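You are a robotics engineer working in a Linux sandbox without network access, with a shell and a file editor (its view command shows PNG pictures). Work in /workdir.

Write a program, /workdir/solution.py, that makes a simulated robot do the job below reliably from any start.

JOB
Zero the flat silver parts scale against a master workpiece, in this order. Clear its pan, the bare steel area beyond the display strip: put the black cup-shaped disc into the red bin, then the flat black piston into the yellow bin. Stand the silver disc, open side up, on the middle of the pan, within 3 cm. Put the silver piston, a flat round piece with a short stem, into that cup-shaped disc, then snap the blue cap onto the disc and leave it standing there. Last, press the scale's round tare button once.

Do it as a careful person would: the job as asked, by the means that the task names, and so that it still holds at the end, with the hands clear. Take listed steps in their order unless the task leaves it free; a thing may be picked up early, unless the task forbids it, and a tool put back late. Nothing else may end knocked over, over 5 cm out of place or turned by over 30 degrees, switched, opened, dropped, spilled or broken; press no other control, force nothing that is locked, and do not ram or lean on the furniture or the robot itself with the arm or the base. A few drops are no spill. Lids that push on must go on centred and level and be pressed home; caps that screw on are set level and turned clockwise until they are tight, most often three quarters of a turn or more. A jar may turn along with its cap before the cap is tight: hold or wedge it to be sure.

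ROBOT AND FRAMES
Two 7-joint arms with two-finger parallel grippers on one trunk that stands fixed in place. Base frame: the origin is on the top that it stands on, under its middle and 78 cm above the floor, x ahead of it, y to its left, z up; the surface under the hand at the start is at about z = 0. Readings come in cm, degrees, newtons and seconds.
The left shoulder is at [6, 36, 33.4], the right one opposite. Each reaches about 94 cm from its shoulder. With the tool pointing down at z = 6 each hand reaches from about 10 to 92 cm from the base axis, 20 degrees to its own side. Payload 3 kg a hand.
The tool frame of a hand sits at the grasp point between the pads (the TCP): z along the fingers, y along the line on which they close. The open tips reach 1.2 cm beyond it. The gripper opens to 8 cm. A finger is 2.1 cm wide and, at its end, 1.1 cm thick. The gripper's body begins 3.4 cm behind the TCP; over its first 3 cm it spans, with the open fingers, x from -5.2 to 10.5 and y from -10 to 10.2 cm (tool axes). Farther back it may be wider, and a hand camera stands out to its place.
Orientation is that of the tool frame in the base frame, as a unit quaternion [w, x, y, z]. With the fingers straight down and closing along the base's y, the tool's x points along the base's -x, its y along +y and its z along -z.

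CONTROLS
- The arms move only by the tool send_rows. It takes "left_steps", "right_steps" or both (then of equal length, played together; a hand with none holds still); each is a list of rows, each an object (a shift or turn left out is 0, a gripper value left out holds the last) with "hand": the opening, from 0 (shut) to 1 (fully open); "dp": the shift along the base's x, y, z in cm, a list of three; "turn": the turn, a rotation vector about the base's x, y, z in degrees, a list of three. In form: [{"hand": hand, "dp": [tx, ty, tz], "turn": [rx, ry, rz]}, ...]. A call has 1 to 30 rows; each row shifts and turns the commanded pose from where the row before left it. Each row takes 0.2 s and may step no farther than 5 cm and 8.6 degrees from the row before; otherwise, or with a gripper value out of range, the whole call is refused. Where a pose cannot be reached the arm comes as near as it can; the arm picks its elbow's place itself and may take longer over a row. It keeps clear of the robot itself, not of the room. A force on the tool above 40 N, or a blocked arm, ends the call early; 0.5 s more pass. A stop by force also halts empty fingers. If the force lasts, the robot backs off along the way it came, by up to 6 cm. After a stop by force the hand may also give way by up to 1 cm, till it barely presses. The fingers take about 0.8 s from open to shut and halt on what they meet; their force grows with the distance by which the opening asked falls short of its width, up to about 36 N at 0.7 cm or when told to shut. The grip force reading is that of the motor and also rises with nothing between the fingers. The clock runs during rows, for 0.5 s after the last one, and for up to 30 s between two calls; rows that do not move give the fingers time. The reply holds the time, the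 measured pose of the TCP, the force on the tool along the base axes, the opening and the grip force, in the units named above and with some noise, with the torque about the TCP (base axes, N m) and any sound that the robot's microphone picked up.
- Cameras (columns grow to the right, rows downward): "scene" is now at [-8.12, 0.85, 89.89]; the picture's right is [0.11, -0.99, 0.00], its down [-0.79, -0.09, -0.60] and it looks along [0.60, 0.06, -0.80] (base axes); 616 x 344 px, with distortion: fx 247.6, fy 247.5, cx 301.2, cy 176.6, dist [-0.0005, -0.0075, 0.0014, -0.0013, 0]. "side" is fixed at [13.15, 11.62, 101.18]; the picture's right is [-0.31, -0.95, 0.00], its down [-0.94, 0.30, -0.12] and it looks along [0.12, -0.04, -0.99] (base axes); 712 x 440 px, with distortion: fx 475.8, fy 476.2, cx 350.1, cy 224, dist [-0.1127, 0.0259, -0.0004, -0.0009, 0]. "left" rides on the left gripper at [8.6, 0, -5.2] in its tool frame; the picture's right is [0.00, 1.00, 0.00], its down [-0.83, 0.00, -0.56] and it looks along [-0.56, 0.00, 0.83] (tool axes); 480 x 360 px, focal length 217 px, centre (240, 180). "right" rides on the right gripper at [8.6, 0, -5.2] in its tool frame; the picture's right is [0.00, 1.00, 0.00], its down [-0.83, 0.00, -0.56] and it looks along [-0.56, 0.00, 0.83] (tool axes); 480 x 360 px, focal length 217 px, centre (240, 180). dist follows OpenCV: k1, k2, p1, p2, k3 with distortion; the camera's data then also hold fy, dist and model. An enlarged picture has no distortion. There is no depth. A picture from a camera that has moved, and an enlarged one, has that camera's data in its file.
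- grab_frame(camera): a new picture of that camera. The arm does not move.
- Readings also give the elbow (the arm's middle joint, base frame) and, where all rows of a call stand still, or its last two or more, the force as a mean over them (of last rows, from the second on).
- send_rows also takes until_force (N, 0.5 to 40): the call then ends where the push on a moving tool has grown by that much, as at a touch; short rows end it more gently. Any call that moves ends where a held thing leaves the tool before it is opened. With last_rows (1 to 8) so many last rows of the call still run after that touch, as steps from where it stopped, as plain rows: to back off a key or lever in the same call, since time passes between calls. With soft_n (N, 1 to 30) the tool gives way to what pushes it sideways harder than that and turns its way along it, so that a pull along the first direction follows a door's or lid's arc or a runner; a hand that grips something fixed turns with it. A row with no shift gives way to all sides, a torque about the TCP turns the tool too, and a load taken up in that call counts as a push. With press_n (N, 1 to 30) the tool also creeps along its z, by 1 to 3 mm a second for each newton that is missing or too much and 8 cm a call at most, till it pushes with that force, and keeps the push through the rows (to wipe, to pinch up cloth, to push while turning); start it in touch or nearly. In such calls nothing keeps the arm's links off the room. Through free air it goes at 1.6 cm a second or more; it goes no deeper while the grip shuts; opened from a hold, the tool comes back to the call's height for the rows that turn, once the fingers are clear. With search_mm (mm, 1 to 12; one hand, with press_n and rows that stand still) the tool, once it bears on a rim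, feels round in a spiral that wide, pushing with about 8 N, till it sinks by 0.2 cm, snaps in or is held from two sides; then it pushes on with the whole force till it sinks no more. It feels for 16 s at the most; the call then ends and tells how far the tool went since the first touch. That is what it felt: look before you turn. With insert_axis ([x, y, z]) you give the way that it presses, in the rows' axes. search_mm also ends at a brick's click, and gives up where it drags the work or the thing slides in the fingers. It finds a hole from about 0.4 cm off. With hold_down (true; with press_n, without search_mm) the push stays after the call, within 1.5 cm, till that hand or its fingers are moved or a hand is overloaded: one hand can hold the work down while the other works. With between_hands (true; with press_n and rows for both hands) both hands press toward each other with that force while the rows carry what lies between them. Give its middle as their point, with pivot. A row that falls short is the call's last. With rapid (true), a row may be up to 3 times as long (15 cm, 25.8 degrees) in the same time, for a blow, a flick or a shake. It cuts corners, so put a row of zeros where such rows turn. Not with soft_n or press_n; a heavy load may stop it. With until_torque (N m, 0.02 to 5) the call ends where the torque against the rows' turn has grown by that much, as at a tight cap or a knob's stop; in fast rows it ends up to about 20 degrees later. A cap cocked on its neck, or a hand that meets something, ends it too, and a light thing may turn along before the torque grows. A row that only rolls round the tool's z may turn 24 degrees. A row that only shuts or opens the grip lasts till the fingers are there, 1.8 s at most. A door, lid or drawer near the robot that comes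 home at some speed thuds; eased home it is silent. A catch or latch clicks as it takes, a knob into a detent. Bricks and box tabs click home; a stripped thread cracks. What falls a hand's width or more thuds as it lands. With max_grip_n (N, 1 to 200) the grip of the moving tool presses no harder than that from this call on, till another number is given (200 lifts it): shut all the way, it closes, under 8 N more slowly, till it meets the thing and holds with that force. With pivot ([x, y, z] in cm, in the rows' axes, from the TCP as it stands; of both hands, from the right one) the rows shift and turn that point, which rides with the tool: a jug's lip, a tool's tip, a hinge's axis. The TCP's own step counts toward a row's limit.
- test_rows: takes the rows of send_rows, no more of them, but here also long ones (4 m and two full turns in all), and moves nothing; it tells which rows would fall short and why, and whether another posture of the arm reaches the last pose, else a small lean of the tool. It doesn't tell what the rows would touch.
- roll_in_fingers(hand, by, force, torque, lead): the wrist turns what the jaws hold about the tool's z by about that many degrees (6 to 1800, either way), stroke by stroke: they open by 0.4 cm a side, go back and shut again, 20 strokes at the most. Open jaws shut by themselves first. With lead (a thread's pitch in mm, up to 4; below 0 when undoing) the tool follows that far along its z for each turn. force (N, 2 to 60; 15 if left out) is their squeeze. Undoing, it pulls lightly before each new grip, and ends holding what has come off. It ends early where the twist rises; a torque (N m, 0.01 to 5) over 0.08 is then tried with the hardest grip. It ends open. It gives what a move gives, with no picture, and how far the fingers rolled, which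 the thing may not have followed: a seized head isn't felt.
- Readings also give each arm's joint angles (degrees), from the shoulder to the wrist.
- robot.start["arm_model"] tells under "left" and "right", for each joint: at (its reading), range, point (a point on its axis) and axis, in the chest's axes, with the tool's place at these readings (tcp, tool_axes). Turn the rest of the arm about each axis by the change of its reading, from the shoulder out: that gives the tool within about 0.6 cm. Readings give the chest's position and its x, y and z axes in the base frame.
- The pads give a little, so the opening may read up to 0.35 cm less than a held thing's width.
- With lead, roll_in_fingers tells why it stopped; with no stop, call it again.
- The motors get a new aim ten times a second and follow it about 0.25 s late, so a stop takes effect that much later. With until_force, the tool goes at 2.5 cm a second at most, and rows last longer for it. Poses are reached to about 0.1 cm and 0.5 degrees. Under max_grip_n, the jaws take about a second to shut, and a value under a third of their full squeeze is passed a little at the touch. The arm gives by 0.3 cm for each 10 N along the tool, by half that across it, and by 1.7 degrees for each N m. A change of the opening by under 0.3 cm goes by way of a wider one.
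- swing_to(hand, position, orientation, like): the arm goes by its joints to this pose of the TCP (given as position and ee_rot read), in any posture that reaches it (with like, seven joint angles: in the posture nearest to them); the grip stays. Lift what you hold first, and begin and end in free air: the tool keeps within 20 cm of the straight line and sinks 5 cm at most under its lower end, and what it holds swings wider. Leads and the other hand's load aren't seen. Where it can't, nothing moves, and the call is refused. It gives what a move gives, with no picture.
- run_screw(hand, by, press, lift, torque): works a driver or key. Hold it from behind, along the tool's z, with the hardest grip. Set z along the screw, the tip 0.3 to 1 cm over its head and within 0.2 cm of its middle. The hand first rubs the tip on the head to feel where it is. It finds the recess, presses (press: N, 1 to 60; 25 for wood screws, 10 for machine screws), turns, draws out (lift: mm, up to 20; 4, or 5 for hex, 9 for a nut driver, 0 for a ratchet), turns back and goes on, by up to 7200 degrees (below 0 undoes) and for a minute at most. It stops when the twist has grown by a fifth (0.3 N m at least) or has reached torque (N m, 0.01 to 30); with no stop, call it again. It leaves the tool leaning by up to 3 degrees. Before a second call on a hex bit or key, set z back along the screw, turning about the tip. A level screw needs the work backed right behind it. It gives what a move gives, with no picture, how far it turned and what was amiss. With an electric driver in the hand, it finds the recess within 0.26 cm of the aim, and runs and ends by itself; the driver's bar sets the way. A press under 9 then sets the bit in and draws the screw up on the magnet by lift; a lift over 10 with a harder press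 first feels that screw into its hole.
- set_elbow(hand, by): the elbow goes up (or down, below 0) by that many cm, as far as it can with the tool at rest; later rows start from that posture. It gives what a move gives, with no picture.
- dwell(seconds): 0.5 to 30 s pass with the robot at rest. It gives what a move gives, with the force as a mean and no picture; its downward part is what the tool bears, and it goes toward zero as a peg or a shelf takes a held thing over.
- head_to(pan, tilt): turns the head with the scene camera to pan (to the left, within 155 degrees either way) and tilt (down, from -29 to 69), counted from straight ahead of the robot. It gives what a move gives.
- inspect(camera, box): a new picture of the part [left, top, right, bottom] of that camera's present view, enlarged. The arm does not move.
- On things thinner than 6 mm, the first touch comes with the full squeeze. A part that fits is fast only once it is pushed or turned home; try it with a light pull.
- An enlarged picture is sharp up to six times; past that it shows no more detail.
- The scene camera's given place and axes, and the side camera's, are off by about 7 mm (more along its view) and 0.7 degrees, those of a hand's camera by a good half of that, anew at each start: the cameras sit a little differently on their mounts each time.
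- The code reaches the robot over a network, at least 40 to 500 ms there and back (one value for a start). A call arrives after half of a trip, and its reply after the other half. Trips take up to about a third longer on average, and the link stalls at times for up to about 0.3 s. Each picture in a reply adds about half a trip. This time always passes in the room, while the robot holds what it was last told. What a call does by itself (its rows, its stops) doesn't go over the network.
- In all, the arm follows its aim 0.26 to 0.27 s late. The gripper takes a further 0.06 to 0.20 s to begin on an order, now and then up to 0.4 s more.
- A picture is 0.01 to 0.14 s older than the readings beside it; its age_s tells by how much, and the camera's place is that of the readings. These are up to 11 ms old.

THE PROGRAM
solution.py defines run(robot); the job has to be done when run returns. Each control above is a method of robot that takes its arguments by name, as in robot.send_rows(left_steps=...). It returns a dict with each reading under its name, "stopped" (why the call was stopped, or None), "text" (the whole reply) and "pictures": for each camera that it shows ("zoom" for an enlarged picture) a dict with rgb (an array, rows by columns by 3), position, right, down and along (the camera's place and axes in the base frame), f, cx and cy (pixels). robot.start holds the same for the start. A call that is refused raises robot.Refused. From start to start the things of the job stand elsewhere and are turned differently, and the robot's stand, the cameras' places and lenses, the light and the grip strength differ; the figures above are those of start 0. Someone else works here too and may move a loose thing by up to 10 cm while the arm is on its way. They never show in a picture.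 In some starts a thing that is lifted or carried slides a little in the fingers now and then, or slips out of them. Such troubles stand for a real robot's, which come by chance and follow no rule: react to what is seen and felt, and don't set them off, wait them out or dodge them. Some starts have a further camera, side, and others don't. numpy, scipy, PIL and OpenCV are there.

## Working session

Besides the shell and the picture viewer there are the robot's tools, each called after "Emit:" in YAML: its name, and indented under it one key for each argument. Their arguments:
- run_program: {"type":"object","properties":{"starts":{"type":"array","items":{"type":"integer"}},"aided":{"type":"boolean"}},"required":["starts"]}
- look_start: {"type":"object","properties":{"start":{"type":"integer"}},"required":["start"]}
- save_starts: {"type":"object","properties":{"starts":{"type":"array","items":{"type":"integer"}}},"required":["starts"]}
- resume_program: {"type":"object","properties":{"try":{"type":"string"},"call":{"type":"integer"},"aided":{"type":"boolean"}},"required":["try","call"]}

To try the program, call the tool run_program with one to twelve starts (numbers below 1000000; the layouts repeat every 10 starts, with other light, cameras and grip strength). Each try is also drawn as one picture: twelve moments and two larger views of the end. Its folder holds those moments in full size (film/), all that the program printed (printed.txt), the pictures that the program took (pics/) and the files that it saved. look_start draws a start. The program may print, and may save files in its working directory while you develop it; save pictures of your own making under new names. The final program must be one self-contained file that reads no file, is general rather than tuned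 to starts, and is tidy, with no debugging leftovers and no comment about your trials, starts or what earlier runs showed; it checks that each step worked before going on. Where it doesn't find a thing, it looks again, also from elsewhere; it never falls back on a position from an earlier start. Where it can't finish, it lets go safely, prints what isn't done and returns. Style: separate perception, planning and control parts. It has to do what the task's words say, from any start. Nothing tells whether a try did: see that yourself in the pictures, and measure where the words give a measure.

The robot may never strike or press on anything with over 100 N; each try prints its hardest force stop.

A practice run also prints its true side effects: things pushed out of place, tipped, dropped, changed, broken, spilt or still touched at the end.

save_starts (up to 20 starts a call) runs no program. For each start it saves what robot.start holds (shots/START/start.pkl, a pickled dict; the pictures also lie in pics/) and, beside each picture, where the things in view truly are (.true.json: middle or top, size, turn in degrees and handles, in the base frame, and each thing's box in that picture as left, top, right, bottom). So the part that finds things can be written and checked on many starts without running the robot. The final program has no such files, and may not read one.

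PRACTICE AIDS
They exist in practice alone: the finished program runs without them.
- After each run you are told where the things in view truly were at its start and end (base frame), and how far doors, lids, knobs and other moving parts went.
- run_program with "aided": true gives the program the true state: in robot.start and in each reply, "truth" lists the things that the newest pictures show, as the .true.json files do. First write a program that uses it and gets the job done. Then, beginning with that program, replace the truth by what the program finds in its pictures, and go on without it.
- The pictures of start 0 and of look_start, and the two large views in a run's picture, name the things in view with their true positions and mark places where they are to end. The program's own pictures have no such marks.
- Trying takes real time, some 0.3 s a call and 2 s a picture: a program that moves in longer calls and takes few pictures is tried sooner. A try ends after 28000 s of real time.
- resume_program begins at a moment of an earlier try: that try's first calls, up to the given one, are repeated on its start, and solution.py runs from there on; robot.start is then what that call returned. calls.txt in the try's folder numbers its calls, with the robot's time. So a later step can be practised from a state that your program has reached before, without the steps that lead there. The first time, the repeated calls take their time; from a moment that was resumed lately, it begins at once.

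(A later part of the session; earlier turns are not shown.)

View /workdir/dev/all_side.png

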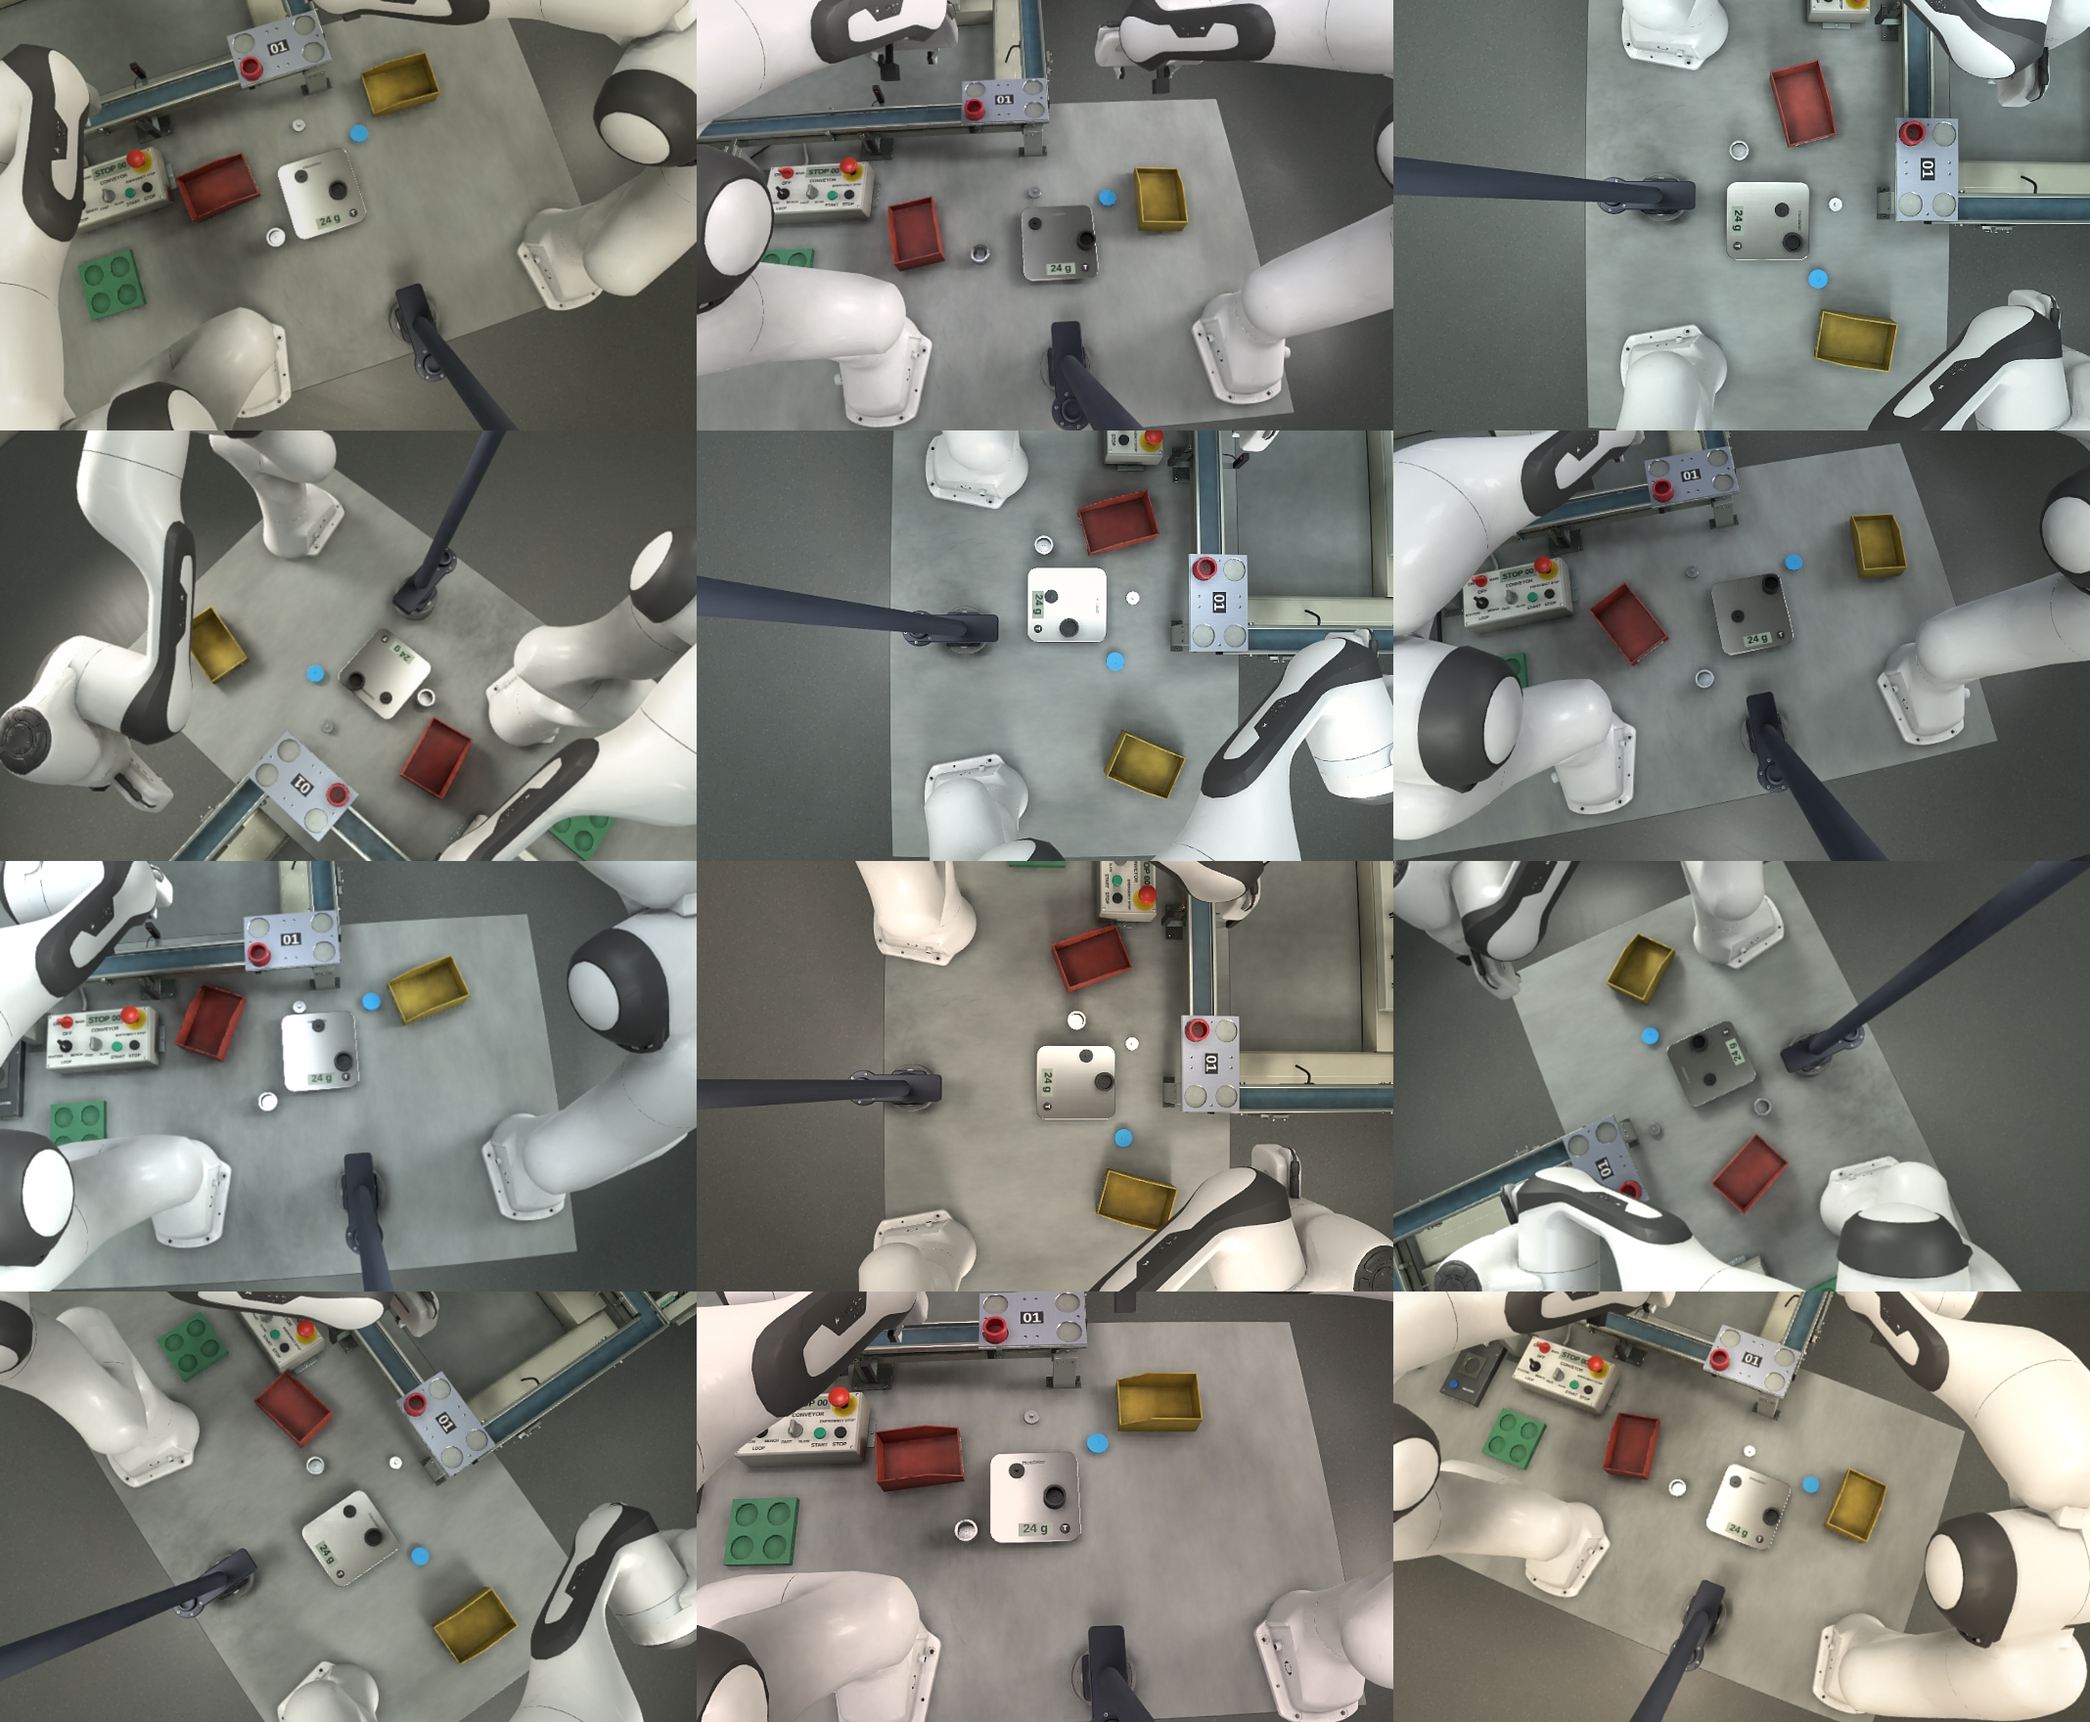

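View /workdir/dev/all_scene.png

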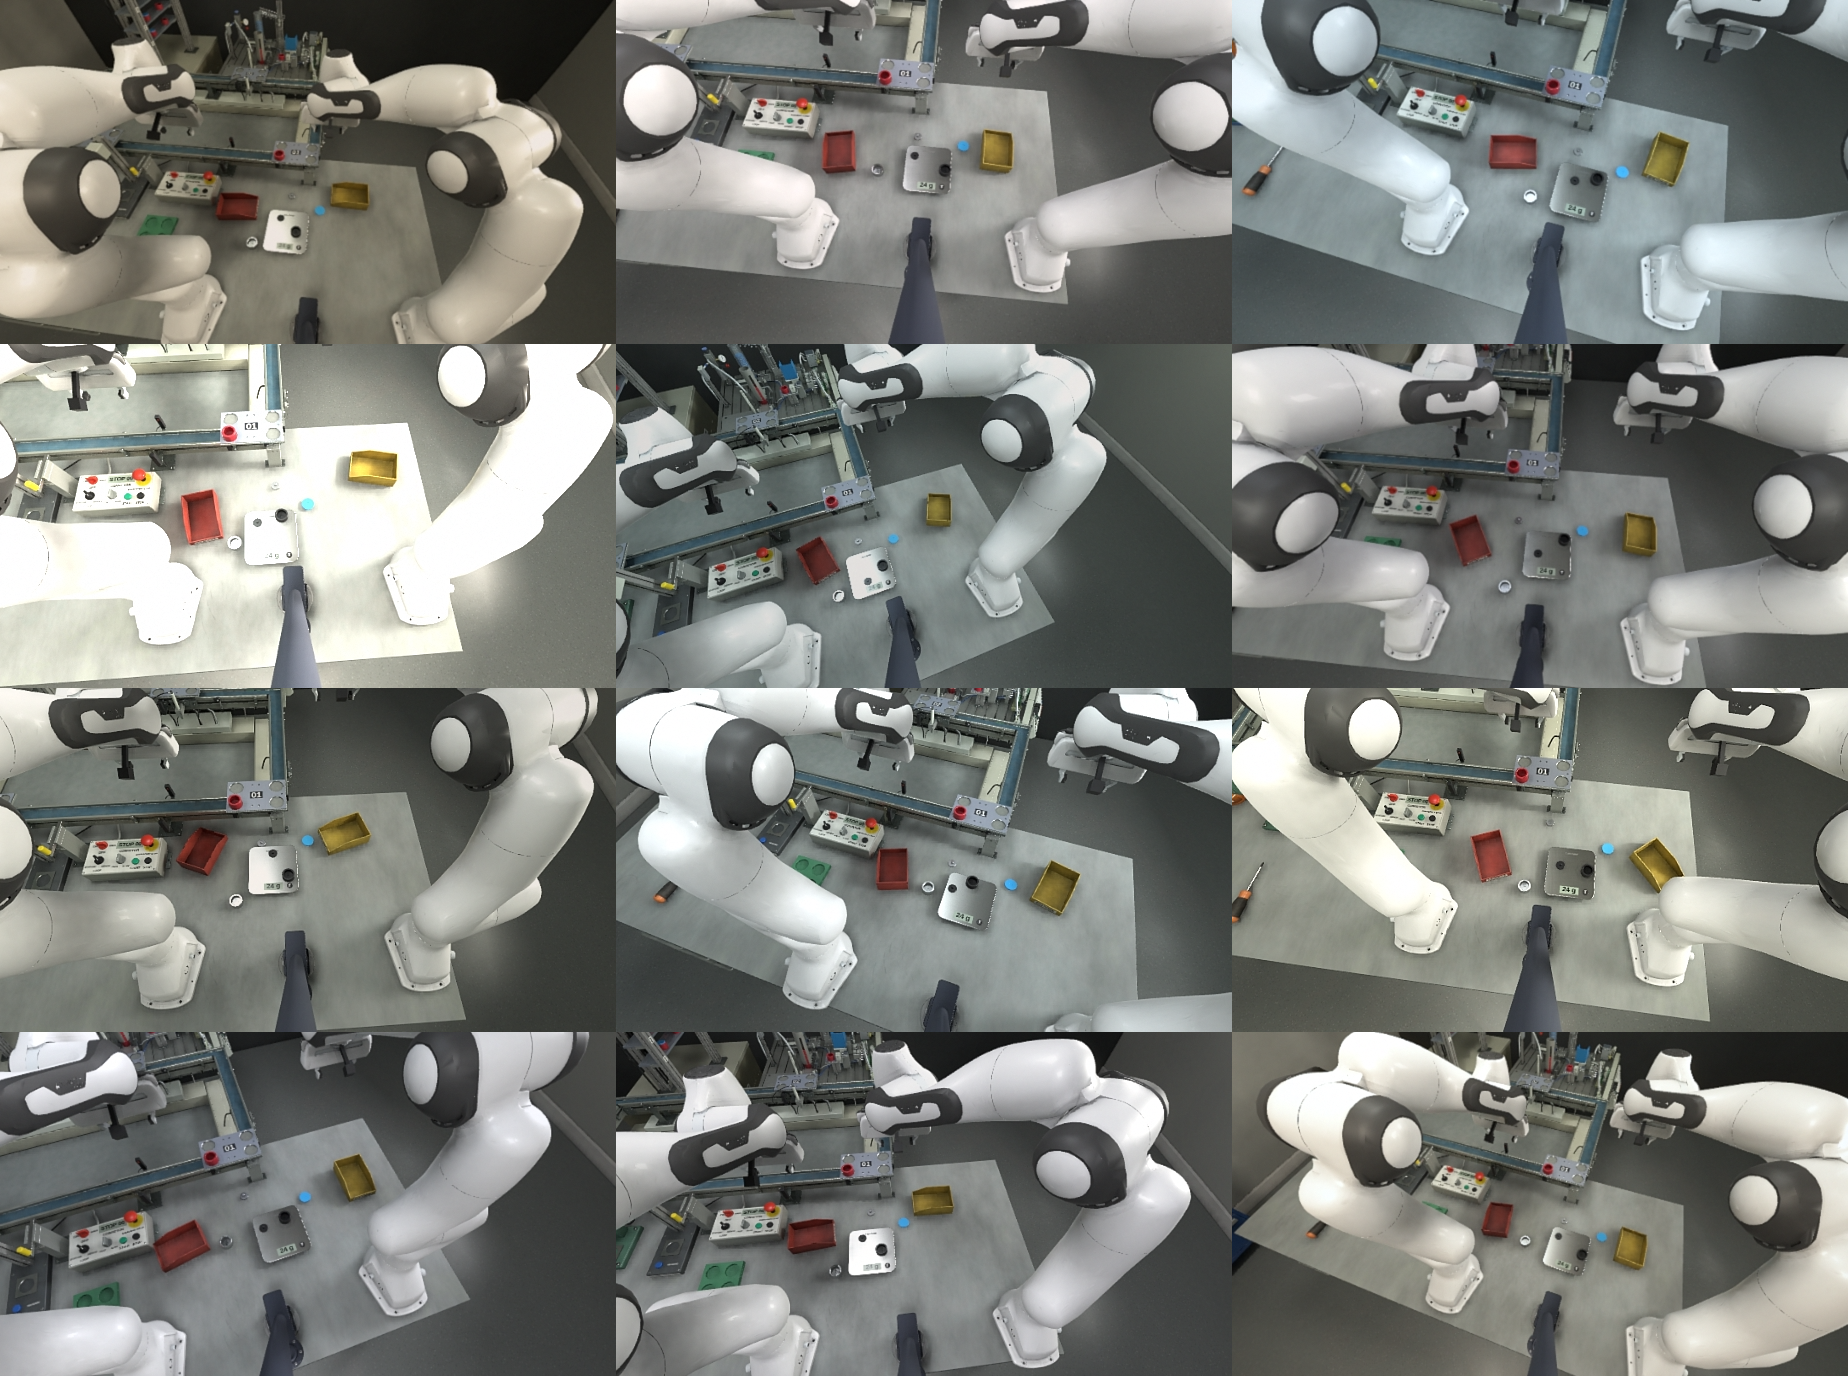

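```bash
cd /workdir; cat > dev/base.py <<'E'
import numpy as np, cv2, pickle
from scipy.spatial.transform import Rotation as Rot

def quat_R(q): return Rot.from_quat([q[1],q[2],q[3],q[0]]).as_matrix()
DOWN=np.diag([-1.0,1.0,-1.0])
def tool_R(yaw=0,pitch=0,roll=0):
    # pitch>0: fingers lean toward heading direction
    return Rot.from_euler('z',yaw,degrees=True).as_matrix()@Rot.from_euler('y',-pitch,degrees=True).as_matrix()@Rot.from_euler('x',roll,degrees=True).as_matrix()@DOWN
class Bot:
    def __init__(s,robot):
        s.r=robot; s.last=robot.start; s.n=0; s.saved={}
    def pose(s,h): return np.array(s.last[h+'_position'],float), quat_R(s.last[h+'_ee_rot'])
    def rows(s,h,p,R=None,step=4.0,ang=8.0):
        p0,R0=s.pose(h)
        dp=np.array(p,float)-p0
        rv=np.zeros(3) if R is None else Rot.from_matrix(R@R0.T).as_rotvec(degrees=True)
        n=max(1,int(np.ceil(max(np.linalg.norm(dp)/step,np.linalg.norm(rv)/ang))))
        return [dict(dp=(dp/n).tolist(),turn=(rv/n).tolist()) for _ in range(n)]
    def send(s,h,rows,**k):
        for i in range(0,len(rows),30):
            s.last=s.r.send_rows(**{h+'_steps':rows[i:i+30]},**k)
            if s.last['stopped']: print('STOPPED',s.last['stopped']); break
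        return s.last
    def move(s,h,p,R=None,step=4.0,**k):
        s.send(h,s.rows(h,p,R,step),**k)
        q,Q=s.pose(h)
        print('move',h,np.round(p,2),'->',q,'ang err',None if R is None else round(np.degrees(Rot.from_matrix(R@Q.T).magnitude()),2),s.last[h+'_wrist_force'],s.last[h+'_joint angles'])
    def grip(s,h,w,**k):
        s.send(h,[dict(hand=w/8.0)],**k)
        print('grip',h,w,s.last[h+'_grip_width'],s.last[h+'_grasp_force'])
    def grab(s,cam,name=None):
        r=s.r.grab_frame(camera=cam); p=r['pictures'][cam]
        if name: s.saved[name]=dict(p,truth=r.get('truth'))
        return p
    def zoom(s,cam,box,name=None):
        r=s.r.inspect(camera=cam,box=[int(round(b)) for b in box]); p=r['pictures']['zoom']
        if name: s.saved[name]=dict(p,truth=r.get('truth'))
        return p
    def dump(s): pickle.dump(s.saved,open('saved.pkl','wb'))
def project(p,X):
    d=np.asarray(X,float)-p['position']
    z=d@p['along']
    return np.stack([p['cx']+p['f']*(d@p['right'])/z,p['cy']+p.get('fy',p['f'])*(d@p['down'])/z],-1)
E
cat dev/base.py > solution.py; cat >> solution.py <<'E'
def run(robot):
    b=Bot(robot)
    print(robot.start.get('truth'))
    r=robot.inspect(camera='scene',box=[200,170,380,270]); print(r['text']); print({k:(v if k!='rgb' else v.shape) for k,v in r['pictures']['zoom'].items()}); print(r.keys())
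    r=robot.inspect(camera='side',box=[260,110,400,260]); print({k:(v if k!='rgb' else v.shape) for k,v in r['pictures']['zoom'].items()})
    b.move('right',[40,0,28]); print(b.last['text']); print(b.last.keys(), b.last['pictures'].keys())
    b.move('right',[33,10,14])
    p=b.grab('right')
    for X in [(30.8,6.7,2.9),(36.3,13.3,2.6),(25.3,22.3,1.3),(25.3,5,1.9),(48,10.4,0.8),(42,-1.8,0.4)]:
        u=project(p,X); print(u)
        try:
            z=b.zoom('right',[u[0]-40,u[1]-30,u[0]+40,u[1]+30]); print({k:(v if k!='rgb' else v.shape) for k,v in z.items()})
        except robot.Refused as e: print('refused',e)
    b.move('right',[42,-1.8,8])
    p=b.grab('right')
    for X in [(42,-1.8,0.4),(48,10.4,0.8)]:
        u=project(p,X); print(u)
        try: z=b.zoom('right',[u[0]-60,u[1]-45,u[0]+60,u[1]+45])
        except robot.Refused as e: print('refused',e)
    b.move('right',[35,-5,20])
    b.move('right',[30,-15,20])
    b.move('left',[28,22,25])
    b.move('left',[25.3,22.3,9])
    p=b.grab('left')
    u=project(p,(25.3,22.3,1.3))
    z=b.zoom('left',[u[0]-60,u[1]-45,u[0]+60,u[1]+45])
E
```

```text
(no output)
```

Emit:
run_program:
  starts: [0]
  aided: true

```text
start 0: the program ran to its end; ended at 16 s after 21 calls; force stops 0; side effects: none; picture: runs/002_start0/film.png
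truly, at the start (base frame, cm): disc middle [30.8, 6.7, 2.9], turned -151.0 degrees; rejects bin middle [39.5, 31.0, 2.5], turned -84.0 degrees; piston middle [36.3, 13.3, 2.6], turned -117.0 degrees; pistons bin middle [49.5, -13.6, 2.5], turned 88.0 degrees; disc middle [25.3, 22.3, 1.3], turned 169.0 degrees; parts scale pan top [33.3, 10.2, 1.8], turned -90.0 degrees; piston middle [48.0, 10.4, 0.8], turned -123.0 degrees; parts scale tare button middle [25.3, 5.0, 1.9], slid to -0.0 (shut 0.0, open 0.2); pallet plate middle [59.5, 9.8, 13.0], turned 0.0 degrees; disc middle [56.4, 16.1, 16.1], turned 0.0 degrees; emergency stop middle [49.0, 44.9, 8.1], slid to 0.0 (shut 0.0, open 0.8); conveyor start button middle [43.2, 48.8, 6.0], slid to -0.0 (shut 0.0, open 0.4); conveyor stop button middle [43.2, 44.9, 6.0], slid to -0.0 (shut 0.0, open 0.4); belt speed dial middle [44.1, 53.5, 6.4], turned to 0.0 degrees (shut -45.0, open 45.0); main switch middle [49.6, 60.3, 6.4], turned to 90.0 degrees (shut 0.0, open 90.0); pallet gate middle [47.1, 70.0, 13.5], slid to 0.0 (shut 0.0, open 2.4)
truly, at the end (base frame, cm): disc middle [30.8, 6.7, 2.9], turned -151.0 degrees; rejects bin middle [39.5, 31.0, 2.5], turned -84.0 degrees; piston middle [36.3, 13.3, 2.6], turned -117.0 degrees; pistons bin middle [49.5, -13.6, 2.5], turned 88.0 degrees; disc middle [25.3, 22.3, 1.3], turned 169.0 degrees; parts scale pan top [33.3, 10.2, 1.8], turned -90.0 degrees; piston middle [48.0, 10.4, 0.8], turned -123.0 degrees; parts scale tare button middle [25.3, 5.0, 1.9], slid to -0.0 (shut 0.0, open 0.2); parts scale middle [31.5, 10.2, 0.9], turned -90.0 degrees; cap middle [42.0, -1.8, 0.4], turned 0.0 degrees; disc middle [56.4, 16.1, 16.1], turned 0.0 degrees; conveyor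 stop button middle [43.2, 44.9, 6.0], slid to -0.0 (shut 0.0, open 0.4); emergency stop middle [49.0, 44.9, 8.1], slid to 0.0 (shut 0.0, open 0.8); conveyor start button middle [43.2, 48.8, 6.0], slid to -0.0 (shut 0.0, open 0.4); pallet plate middle [59.5, 9.8, 13.0], turned 0.0 degrees; belt speed dial middle [44.1, 53.5, 6.4], turned to 0.0 degrees (shut -45.0, open 45.0)
truly, parts that move: parts scale tare button slides from 0 (shut) to 2 (open) mm: -0 at the start, -0 to -0 on the way, -0 at the end; emergency stop slides from 0 (shut) to 8 (open) mm: 0 at the start, 0 to 0 on the way, 0 at the end; conveyor start button slides from 0 (shut) to 4 (open) mm: -0 at the start, -0 to -0 on the way, -0 at the end; conveyor stop button slides from 0 (shut) to 4 (open) mm: -0 at the start, -0 to -0 on the way, -0 at the end; belt speed dial turns from -45 (shut) to 45 (open) degrees: 0 at the start, 0 to 0 on the way, 0 at the end; main switch turns from 0 (shut) to 90 (open) degrees: 90 at the start, 90 to 90 on the way, 90 at the end; pallet gate slides from 0 (shut) to 24 (open) mm: 0 at the start, 0 to 0 on the way, 0 at the end; destination switch turns from -45 (shut) to 45 (open) degrees: -45 at the start, -45 to -45 on the way, -45 at the end
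ight [33 10 14] -> [32.71 10.19 13.71] ang err None [0.1, 0.2, 0.5] [43.5, 16.0, 16.1, 130.6, -7.9, 34.3, 65.5]
[195.56296456 134.71380478]
{'position': array([24.2 , 10.17, 18.87]), 'right': array([-9.e-04,  1.e+00, -5.e-04]), 'down': array([0.8263, 0.001 , 0.5632]), 'along': array([ 0.5632,  0.    , -0.8263]), 'f': 1302.0, 'cx': 504.0, 'cy': 450.0, 'age_s': 0.03, 'rgb': (360, 480, 3)}
[273.55422581 189.17507644]
{'position': array([24.21, 10.16, 18.88]), 'right': array([-8.e-04,  1.e+00, -4.e-04]), 'down': array([8.263e-01, 8.000e-04, 5.632e-01]), 'along': array([ 5.632e-01,  1.000e-04, -8.263e-01]), 'f': 1302.0, 'cx': 36.0, 'cy': 126.0, 'age_s': 0.028, 'rgb': (360, 480, 3)}
[414.18914492  51.5834428 ]
{'position': array([24.22, 10.16, 18.88]), 'right': array([-8.e-04,  1.e+00, -4.e-04]), 'down': array([0.8263, 0.0009, 0.5632]), 'along': array([ 5.632e-01,  1.000e-04, -8.263e-01]), 'f': 1302.0, 'cx': -804.0, 'cy': 948.0, 'age_s': 0.035, 'rgb': (360, 480, 3)}
[163.58010609  51.96348737]
{'position': array([24.22, 10.16, 18.88]), 'right': array([-8.e-04,  1.e+00, -4.e-04]), 'down': array([0.8263, 0.0009, 0.5632]), 'along': array([ 5.632e-01,  1.000e-04, -8.263e-01]), 'f': 1302.0, 'cx': 696.0, 'cy': 948.0, 'age_s': 0.033, 'rgb': (360, 480, 3)}
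[241.71454414 252.81826876]
{'position': array([24.22, 10.16, 18.88]), 'right': array([-9.e-04,  1.e+00, -5.e-04]), 'down': array([0.8263, 0.0009, 0.5632]), 'along': array([ 5.632e-01,  1.000e-04, -8.263e-01]), 'f': 1302.0, 'cx': 228.0, 'cy': -258.0, 'age_s': 0.05, 'rgb': (360, 480, 3)}
[137.30054624 216.9385265 ]
{'position': array([24.22, 10.16, 18.88]), 'right': array([-9.e-04,  1.e+00, -5.e-04]), 'down': array([0.8263, 0.001 , 0.5632]), 'along': array([ 0.5632,  0.    , -0.8263]), 'f': 1302.0, 'cx': 858.0, 'cy': -42.0, 'age_s': 0.028, 'rgb': (360, 480, 3)}
move right [42.  -1.8  8. ] -> [42.03 -1.97  8.16] ang err None [0.0, -0.7, 0.7] [31.7, 18.9, 10.6, 137.8, -8.3, 23.8, 49.3]
[242.05622502 177.2104757 ]
[384.53821907 238.58575063]
move right [35 -5 20] -> [34.96 -4.92 19.97] ang err None [-0.3, 0.2, -0.4] [31.8, -8.8, 15.6, 150.5, 3.8, 37.9, 44.3]
move right [ 30 -15  20] -> [ 30.15 -15.    20.29] ang err None [-1.5, 0.2, -0.1] [33.4, -28.8, 9.0, 168.5, 6.9, 39.9, 36.1]
move left [28 22 25] -> [28.01 22.26 24.97] ang err None [0.1, -1.1, 0.4] [11.8, -54.8, 24.2, 173.5, 22.4, 60.7, 15.0]
move left [25.3 22.3  9. ] -> [26.94 21.82 17.18] ang err None [0.4, 1.4, 0.4] [-22.7, -98.6, 79.7, 173.9, 80.6, 99.6, -16.6]
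```

```bash
cd /workdir; ls runs/*/ runs/002_start0/pics; cut -c1-1500 runs/002_start0/printed.txt | head -70 | grep -v '^right_\|^left_'; cat runs/002_start0/calls.txt | cut -c1-200
cat > dev/mont.py <<'E'
import sys
from PIL import Image, ImageDraw
out=sys.argv[1]; cols=int(sys.argv[2]); fs=sys.argv[3:]
ims=[Image.open(f).convert('RGB') for f in fs]
w=min(max(i.size[0] for i in ims),1900//cols); h=int(w*max(i.size[1]/i.size[0] for i in ims))
M=Image.new('RGB',(w*cols,h*((len(ims)+cols-1)//cols)))
for k,(i,f) in enumerate(zip(ims,fs)):
    i=i.resize((w,int(w*i.size[1]/i.size[0])),Image.LANCZOS); ImageDraw.Draw(i).text((3,3),f[-32:],fill=(255,255,0)); M.paste(i,((k%cols)*w,(k//cols)*h))
M.save(out)
E
python3 dev/mont.py dev/m.png 4 runs/002_start0/pics/*.png
```

```text
runs/002_start0/:
calls.txt
film
film.png
pics
printed.txt
solution.py

runs/002_start0/pics:
000_left.json
000_left.png
000_right.json
000_right.png
000_scene.json
000_scene.png
000_side.json
000_side.png
001_zoom.json
001_zoom.png
002_zoom.json
002_zoom.png
005_right.json
005_right.png
006_zoom.json
006_zoom.png
007_zoom.json
007_zoom.png
008_zoom.json
008_zoom.png
009_zoom.json
009_zoom.png
011_zoom.json
011_zoom.png
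012_zoom.json
012_zoom.png
014_right.json
014_right.png
015_zoom.json
015_zoom.png
016_zoom.json
016_zoom.png
022_left.json
022_left.png
023_zoom.json
023_zoom.png
[{'name': 'disc', 'centre': [30.8, 6.7, 2.9], 'size': [4.0, 4.0, 2.1], 'yaw': -151.0, 'tilt': 0, 'foot_top_z': [1.8, 3.9]}, {'name': 'rejects bin', 'centre': [39.5, 31.0, 2.5], 'size': [15.0, 10.0, 5.0], 'yaw': -84.0, 'tilt': 0, 'foot_top_z': [0.0, 5.0]}, {'name': 'piston', 'centre': [36.3, 13.3, 2.6], 'size': [2.9, 2.9, 1.6], 'yaw': -117.0, 'tilt': 0, 'foot_top_z': [1.8, 3.4]}, {'name': 'pistons bin', 'centre': [49.5, -13.6, 2.5], 'size': [15.0, 10.0, 5.0], 'yaw': 88.0, 'tilt': 0, 'foot_top_z': [0.0, 5.0]}, {'name': 'disc', 'centre': [25.3, 22.3, 1.3], 'size': [4.0, 4.0, 2.5], 'yaw': 169.0, 'tilt': 0, 'foot_top_z': [0.0, 2.5]}, {'name': 'parts scale pan', 'top': [33.3, 10.2, 1.8], 'size': [13.6, 9.0], 'yaw': -90.0}, {'name': 'piston', 'centre': [48.0, 10.4, 0.8], 'size': [2.9, 2.9, 1.6], 'yaw': -123.0, 'tilt': 0, 'foot_top_z': [0.0, 1.6]}, {'name': 'parts scale tare button', 'centre': [25.3, 5.0, 1.9], 'handles': [[25.3, 5.0, 2.1]], 'moves': 'slides', 'axis': [0.0, 0.0, -1.0], 'now': -0.0, 'shut_open': [0.0, 0.2]}, {'name': 'pallet plate', 'centre': [59.5, 9.8, 13.0], 'size': [11.5, 18.5, 4.4], 'yaw': 0.0, 'tilt': 0, 'foot_top_z': [10.8, 15.2]}, {'name': 'disc', 'centre': [56.4, 16.1, 16.1], 'size': [4.0, 4.0, 2.5], 'yaw': 0.0, 'tilt': 0, 'foot_top_z': [14.9, 17.4]}, {'name': 'emergency stop', 'centre': [49.0, 44.9, 8.1], 'handles': [[49.0, 44.9, 8.6]], 'moves': 'slides', 'axis': [0.0, 0.0, -1.0], 'now': 0.0, 'shut_open': [0.0, 0.8]}, {'name': 'conveyor start button', 'centr
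3.42 times; it has an f, cx and cy of its own
{'position': array([-8.12,  0.85, 89.89]), 'right': array([ 0.1075, -0.9942,  0.    ]), 'down': array([-0.7926, -0.0857, -0.6036]), 'along': array([ 0.6001,  0.0649, -0.7972]), 'f': 847.5, 'cx': 345.8, 'cy': 24.8, 'age_s': 0.041, 'rgb': (346, 616, 3)}
dict_keys(['stopped', 'text', '3.42 times; it has an f, cx and cy of its own', 'truth', 'pictures'])
{'position': array([ 13.15,  11.62, 101.18]), 'right': array([-0.3071, -0.9517,  0.    ]), 'down': array([-0.9447,  0.3048, -0.1211]), 'along': array([ 0.1153, -0.0372, -0.9926]), 'f': 1393.4, 'cx': 415.3, 'cy': 336.7, 'age_s': 0.026, 'rgb': (443, 712, 3)}
move right [40  0 28] -> [40.13 -0.14 28.  ] ang err None [0.0, -0.5, 0.3] [35.3, -5.5, 11.0, 133.1, 1.2, 52.1, 45.6]
clock: 2.4
right joints allow a turn about the tool's z of: [70.0, -250.0]
chest position: [-0.0, -0.0, 33.4]
chest axes: [[1.0, -0.0001, 0.0], [0.0001, 1.0, 0.0], [0.0, 0.0, 1.0]]
head pan, tilt: [6.2, 52.9]
dict_keys(['stopped', 'text', 'clock', 'left_position', 'left_ee_rot', 'left_wrist_force', 'left_moment', 'left_grip_width', 'left_grasp_force', 'left_joint angles', 'left_elbow', 'right_position', 'right_ee_rot', 'right_wrist_force', 'right_moment', 'right_grip_width', 'right_grasp_force', 'right_joint angles', 'right_elbow', "right joints allow a turn about the tool's z of", 'chest position', 'chest axes', 'head pan, tilt', 'truth', 'pictures']) dict_keys([])
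move right [33 10 14] -> [32.71 10.19 13.71] ang err None [0.1, 0.2, 0.5] [43.5, 16.0, 16.1, 130.6, -7.9, 34.3, 65.5]
[195.56296456 134.71380478]
{'position': array([24.2 , 10.17, 18.87]), 'right': array([-9.e-04,  1.e+00, -5.e-04]), 'down': array([0.8263, 0.001 , 0.5632]), 'along': array([ 0.5632,  0.    , -0.8263]), 'f': 1302.0, 'cx': 504.0, 'cy': 450.0, 'age_s': 0.03, 'rgb': (360, 480, 3)}
[273.55422581 189.17507644]
{'position': array([24.21, 10.16, 18.88]), 'right': array([-8.e-04,  1.e+00, -4.e-04]), 'down': array([8.263e-01, 8.000e-04, 5.632e-01]), 'along': array([ 5.632e-01,  1.000e-04, -8.263e-01]), 'f': 1302.0, 'cx': 36.0, 'cy': 126.0, 'age_s': 0.028, 'rgb': (360, 480, 3)}
[414.18914492  51.5834428 ]
{'position': array([24.22, 10.16, 18.88]), 'right': array([-8.e-04,  1.e+00, -4.e-04]), 'down': array([0.8263, 0.0009, 0.5632]), 'along': array([ 5.632e-01,  1.000e-04, -8.263e-01]), 'f': 1302.0, 'cx': -804.0, 'cy': 948.0, 'age_s': 0.035, 'rgb': (360, 480, 3)}
[163.58010609  51.96348737]
{'position': array([24.22, 10.16, 18.88]), 'right': array([-8.e-04,  1.e+00, -4.e-04]), 'down': array([0.8263, 0.0009, 0.5632]), 'along': array([ 5.632e-01,  1.000e-04, -8.263e-01]), 'f': 1302.0, 'cx': 696.0, 'cy': 948.0, 'age_s': 0.033, 'rgb': (360, 480, 3)}
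[241.71454414 252.81826876]
{'position': array([24.22, 10.16, 18.88]), 'right': array([-9.e-04,  1.e+00, -5.e-04]), 'down': array([0.8263, 0.0009, 0.5632]), 'along': array([ 5.632e-01,  1.000e-04, -8.263e-01]), 'f': 1302.0, 'cx': 228.0, 'cy': -258.0, 'age_s': 0.05, 'rgb': (360, 480, 3)}
[137.30054624 216.9385265 ]
{'position': array([24.22, 10.16, 18.88]), 'right': array([-9.e-04,  1.e+00, -5.e-04]), 'down': array([0.8263, 0.001 , 0.5632]), 'along': array([ 0.5632,  0.    , -0.8263]), 'f': 1302.0, 'cx': 858.0, 'cy': -42.0, 'age_s': 0.028, 'rgb': (360, 480, 3)}
move right [42.  -1.8  8. ] -> [42.03 -1.97  8.16] ang err None [0.0, -0.7, 0.7] [31.7, 18.9, 10.6, 137.8, -8.3, 23.8, 49.3]
[242.05622502 177.2104757 ]
[384.53821907 238.58575063]
move right [35 -5 20] -> [34.96 -4.92 19.97] ang err None [-0.3, 0.2, -0.4] [31.8, -8.8, 15.6, 150.5, 3.8, 37.9, 44.3]
move right [ 30 -15  20] -> [ 30.15 -15.    20.29] ang err None [-1.5, 0.2, -0.1] [33.4, -28.8, 9.0, 168.5, 6.9, 39.9, 36.1]
move left [28 22 25] -> [28.01 22.26 24.97] ang err None [0.1, -1.1, 0.4] [11.8, -54.8, 24.2, 173.5, 22.4, 60.7, 15.0]
move left [25.3 22.3  9. ] -> [26.94 21.82 17.18] ang err None [0.4, 1.4, 0.4] [-22.7, -98.6, 79.7, 173.9, 80.6, 99.6, -16.6]
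1 0.2 s inspect
2 0.5 s inspect
3 2.4 s send_rows
4 4.1 s send_rows
5 4.3 s grab_frame
6 4.5 s inspect
7 4.8 s inspect
8 5.0 s inspect
9 5.2 s inspect
10 5.5 s inspect
11 5.7 s inspect
12 7.6 s send_rows
13 7.8 s grab_frame
14 8.0 s inspect
15 8.3 s inspect
16 9.8 s send_rows
17 11.1 s send_rows
18 13.7 s send_rows
19 15.3 s send_rows
20 15.4 s grab_frame
21 15.7 s inspect
```

View /workdir/dev/m.png

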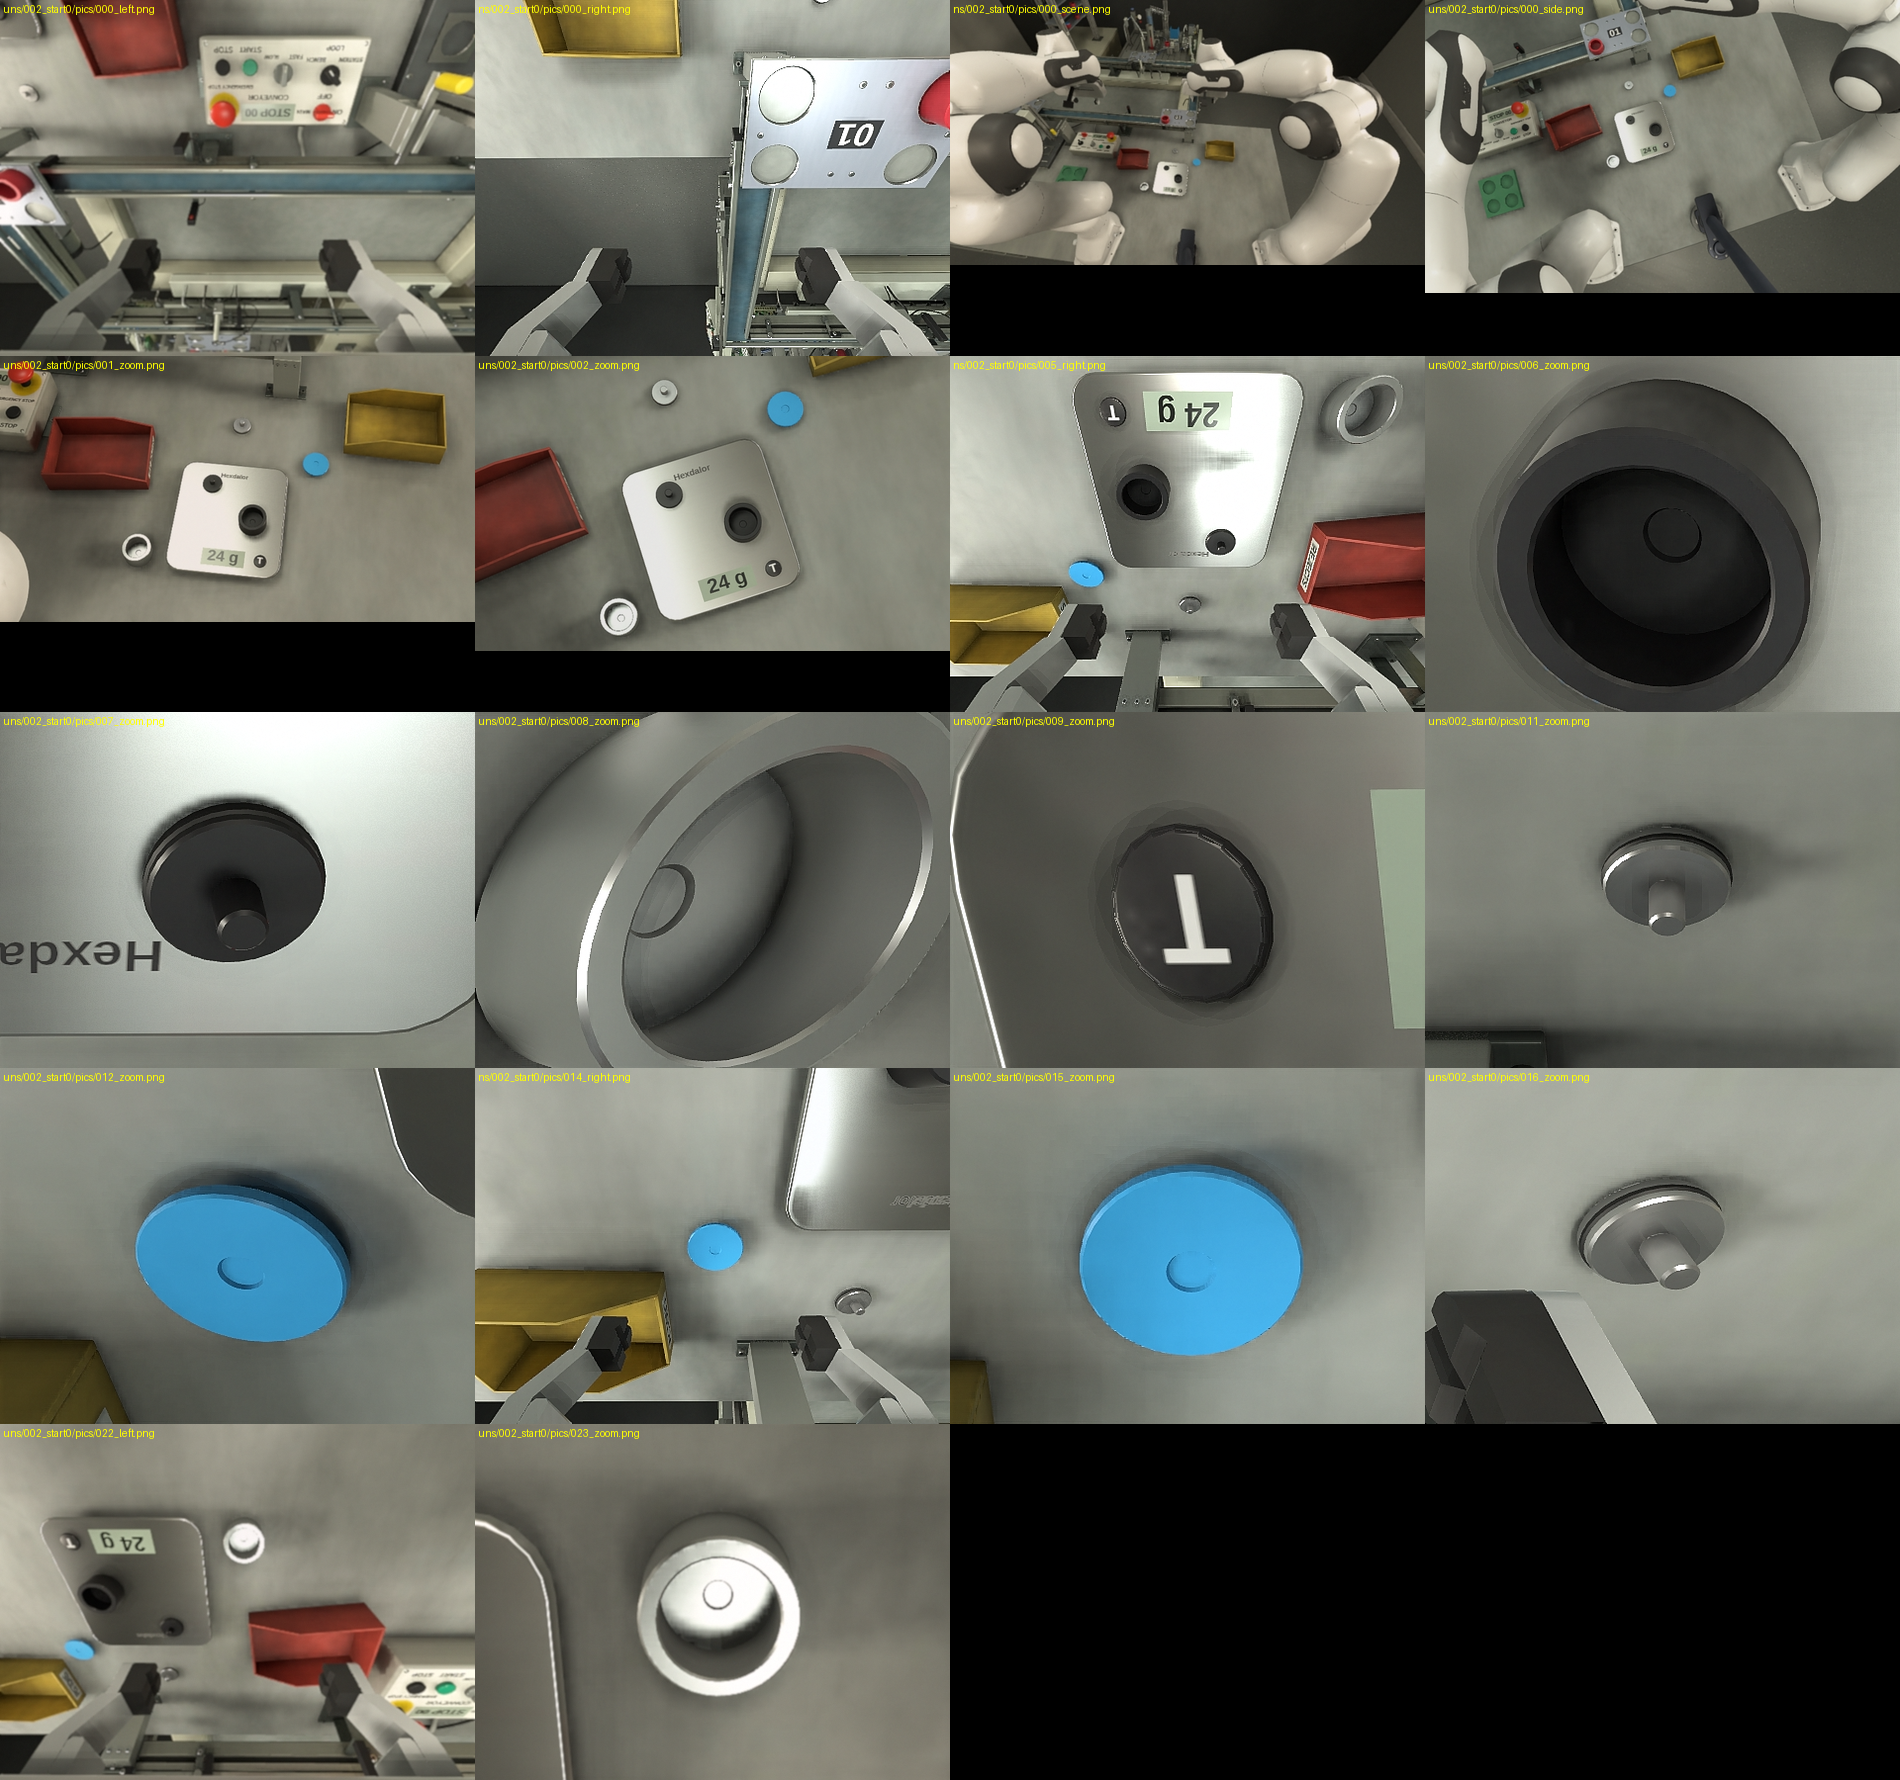

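```bash
cd /workdir; cat dev/base.py > solution.py; cat >> solution.py <<'E'
def run(robot):
    b=Bot(robot)
    b.move('right',[40,-10,30])
    # tool z along +y, tool y vertical
    R=np.array([[-1,0,0],[0,0,1],[0,1,0]],float).T
    print(np.linalg.det(R))
    rows=b.rows('right',[30,15,40],R)
    print(robot.test_rows(right_steps=rows)['text'])
    b.move('right',[30,15,40],R); b.move('right',[30,15,40],R)
    p=b.grab('side'); u=project(p,b.pose('right')[0]+[0,-12,0])
    z=b.zoom('side',[u[0]-160,u[1]-100,u[0]+160,u[1]+100],'a'); b.saved['a']['pose']=b.pose('right')
    R2=Rot.from_euler('y',90,degrees=True).as_matrix()@R
    print(robot.test_rows(right_steps=b.rows('right',[30,15,40],R2))['text'])
    b.move('right',[30,15,40],R2); b.move('right',[30,15,40],R2)
    z=b.zoom('side',[u[0]-160,u[1]-100,u[0]+160,u[1]+100],'b'); b.saved['b']['pose']=b.pose('right')
    b.grip('right',0)
    z=b.zoom('side',[u[0]-160,u[1]-100,u[0]+160,u[1]+100],'c'); b.saved['c']['pose']=b.pose('right')
    u=project(p,b.pose('right')[0]+[0,-2,0])
    z=b.zoom('side',[u[0]-59,u[1]-36,u[0]+59,u[1]+36],'d'); b.saved['d']['pose']=b.pose('right')
    b.grip('right',8)
    b.move('right',[35,0,30],DOWN)
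    for i,(P,yaw,pit) in enumerate([([40,10,16],0,10),([42,25,20],0,10),([45,-15,18],70,10),([42,5,30],0,-10)]):
        b.move('right',[P[0]-3,P[1],25],tool_R(yaw,pit))
        b.move('right',P,tool_R(yaw,pit))
        b.grab('right',f'v{i}')
        b.move('right',[P[0]-3,P[1],25],tool_R(yaw,pit))
    b.dump()
E
```

```text
(no output)
```

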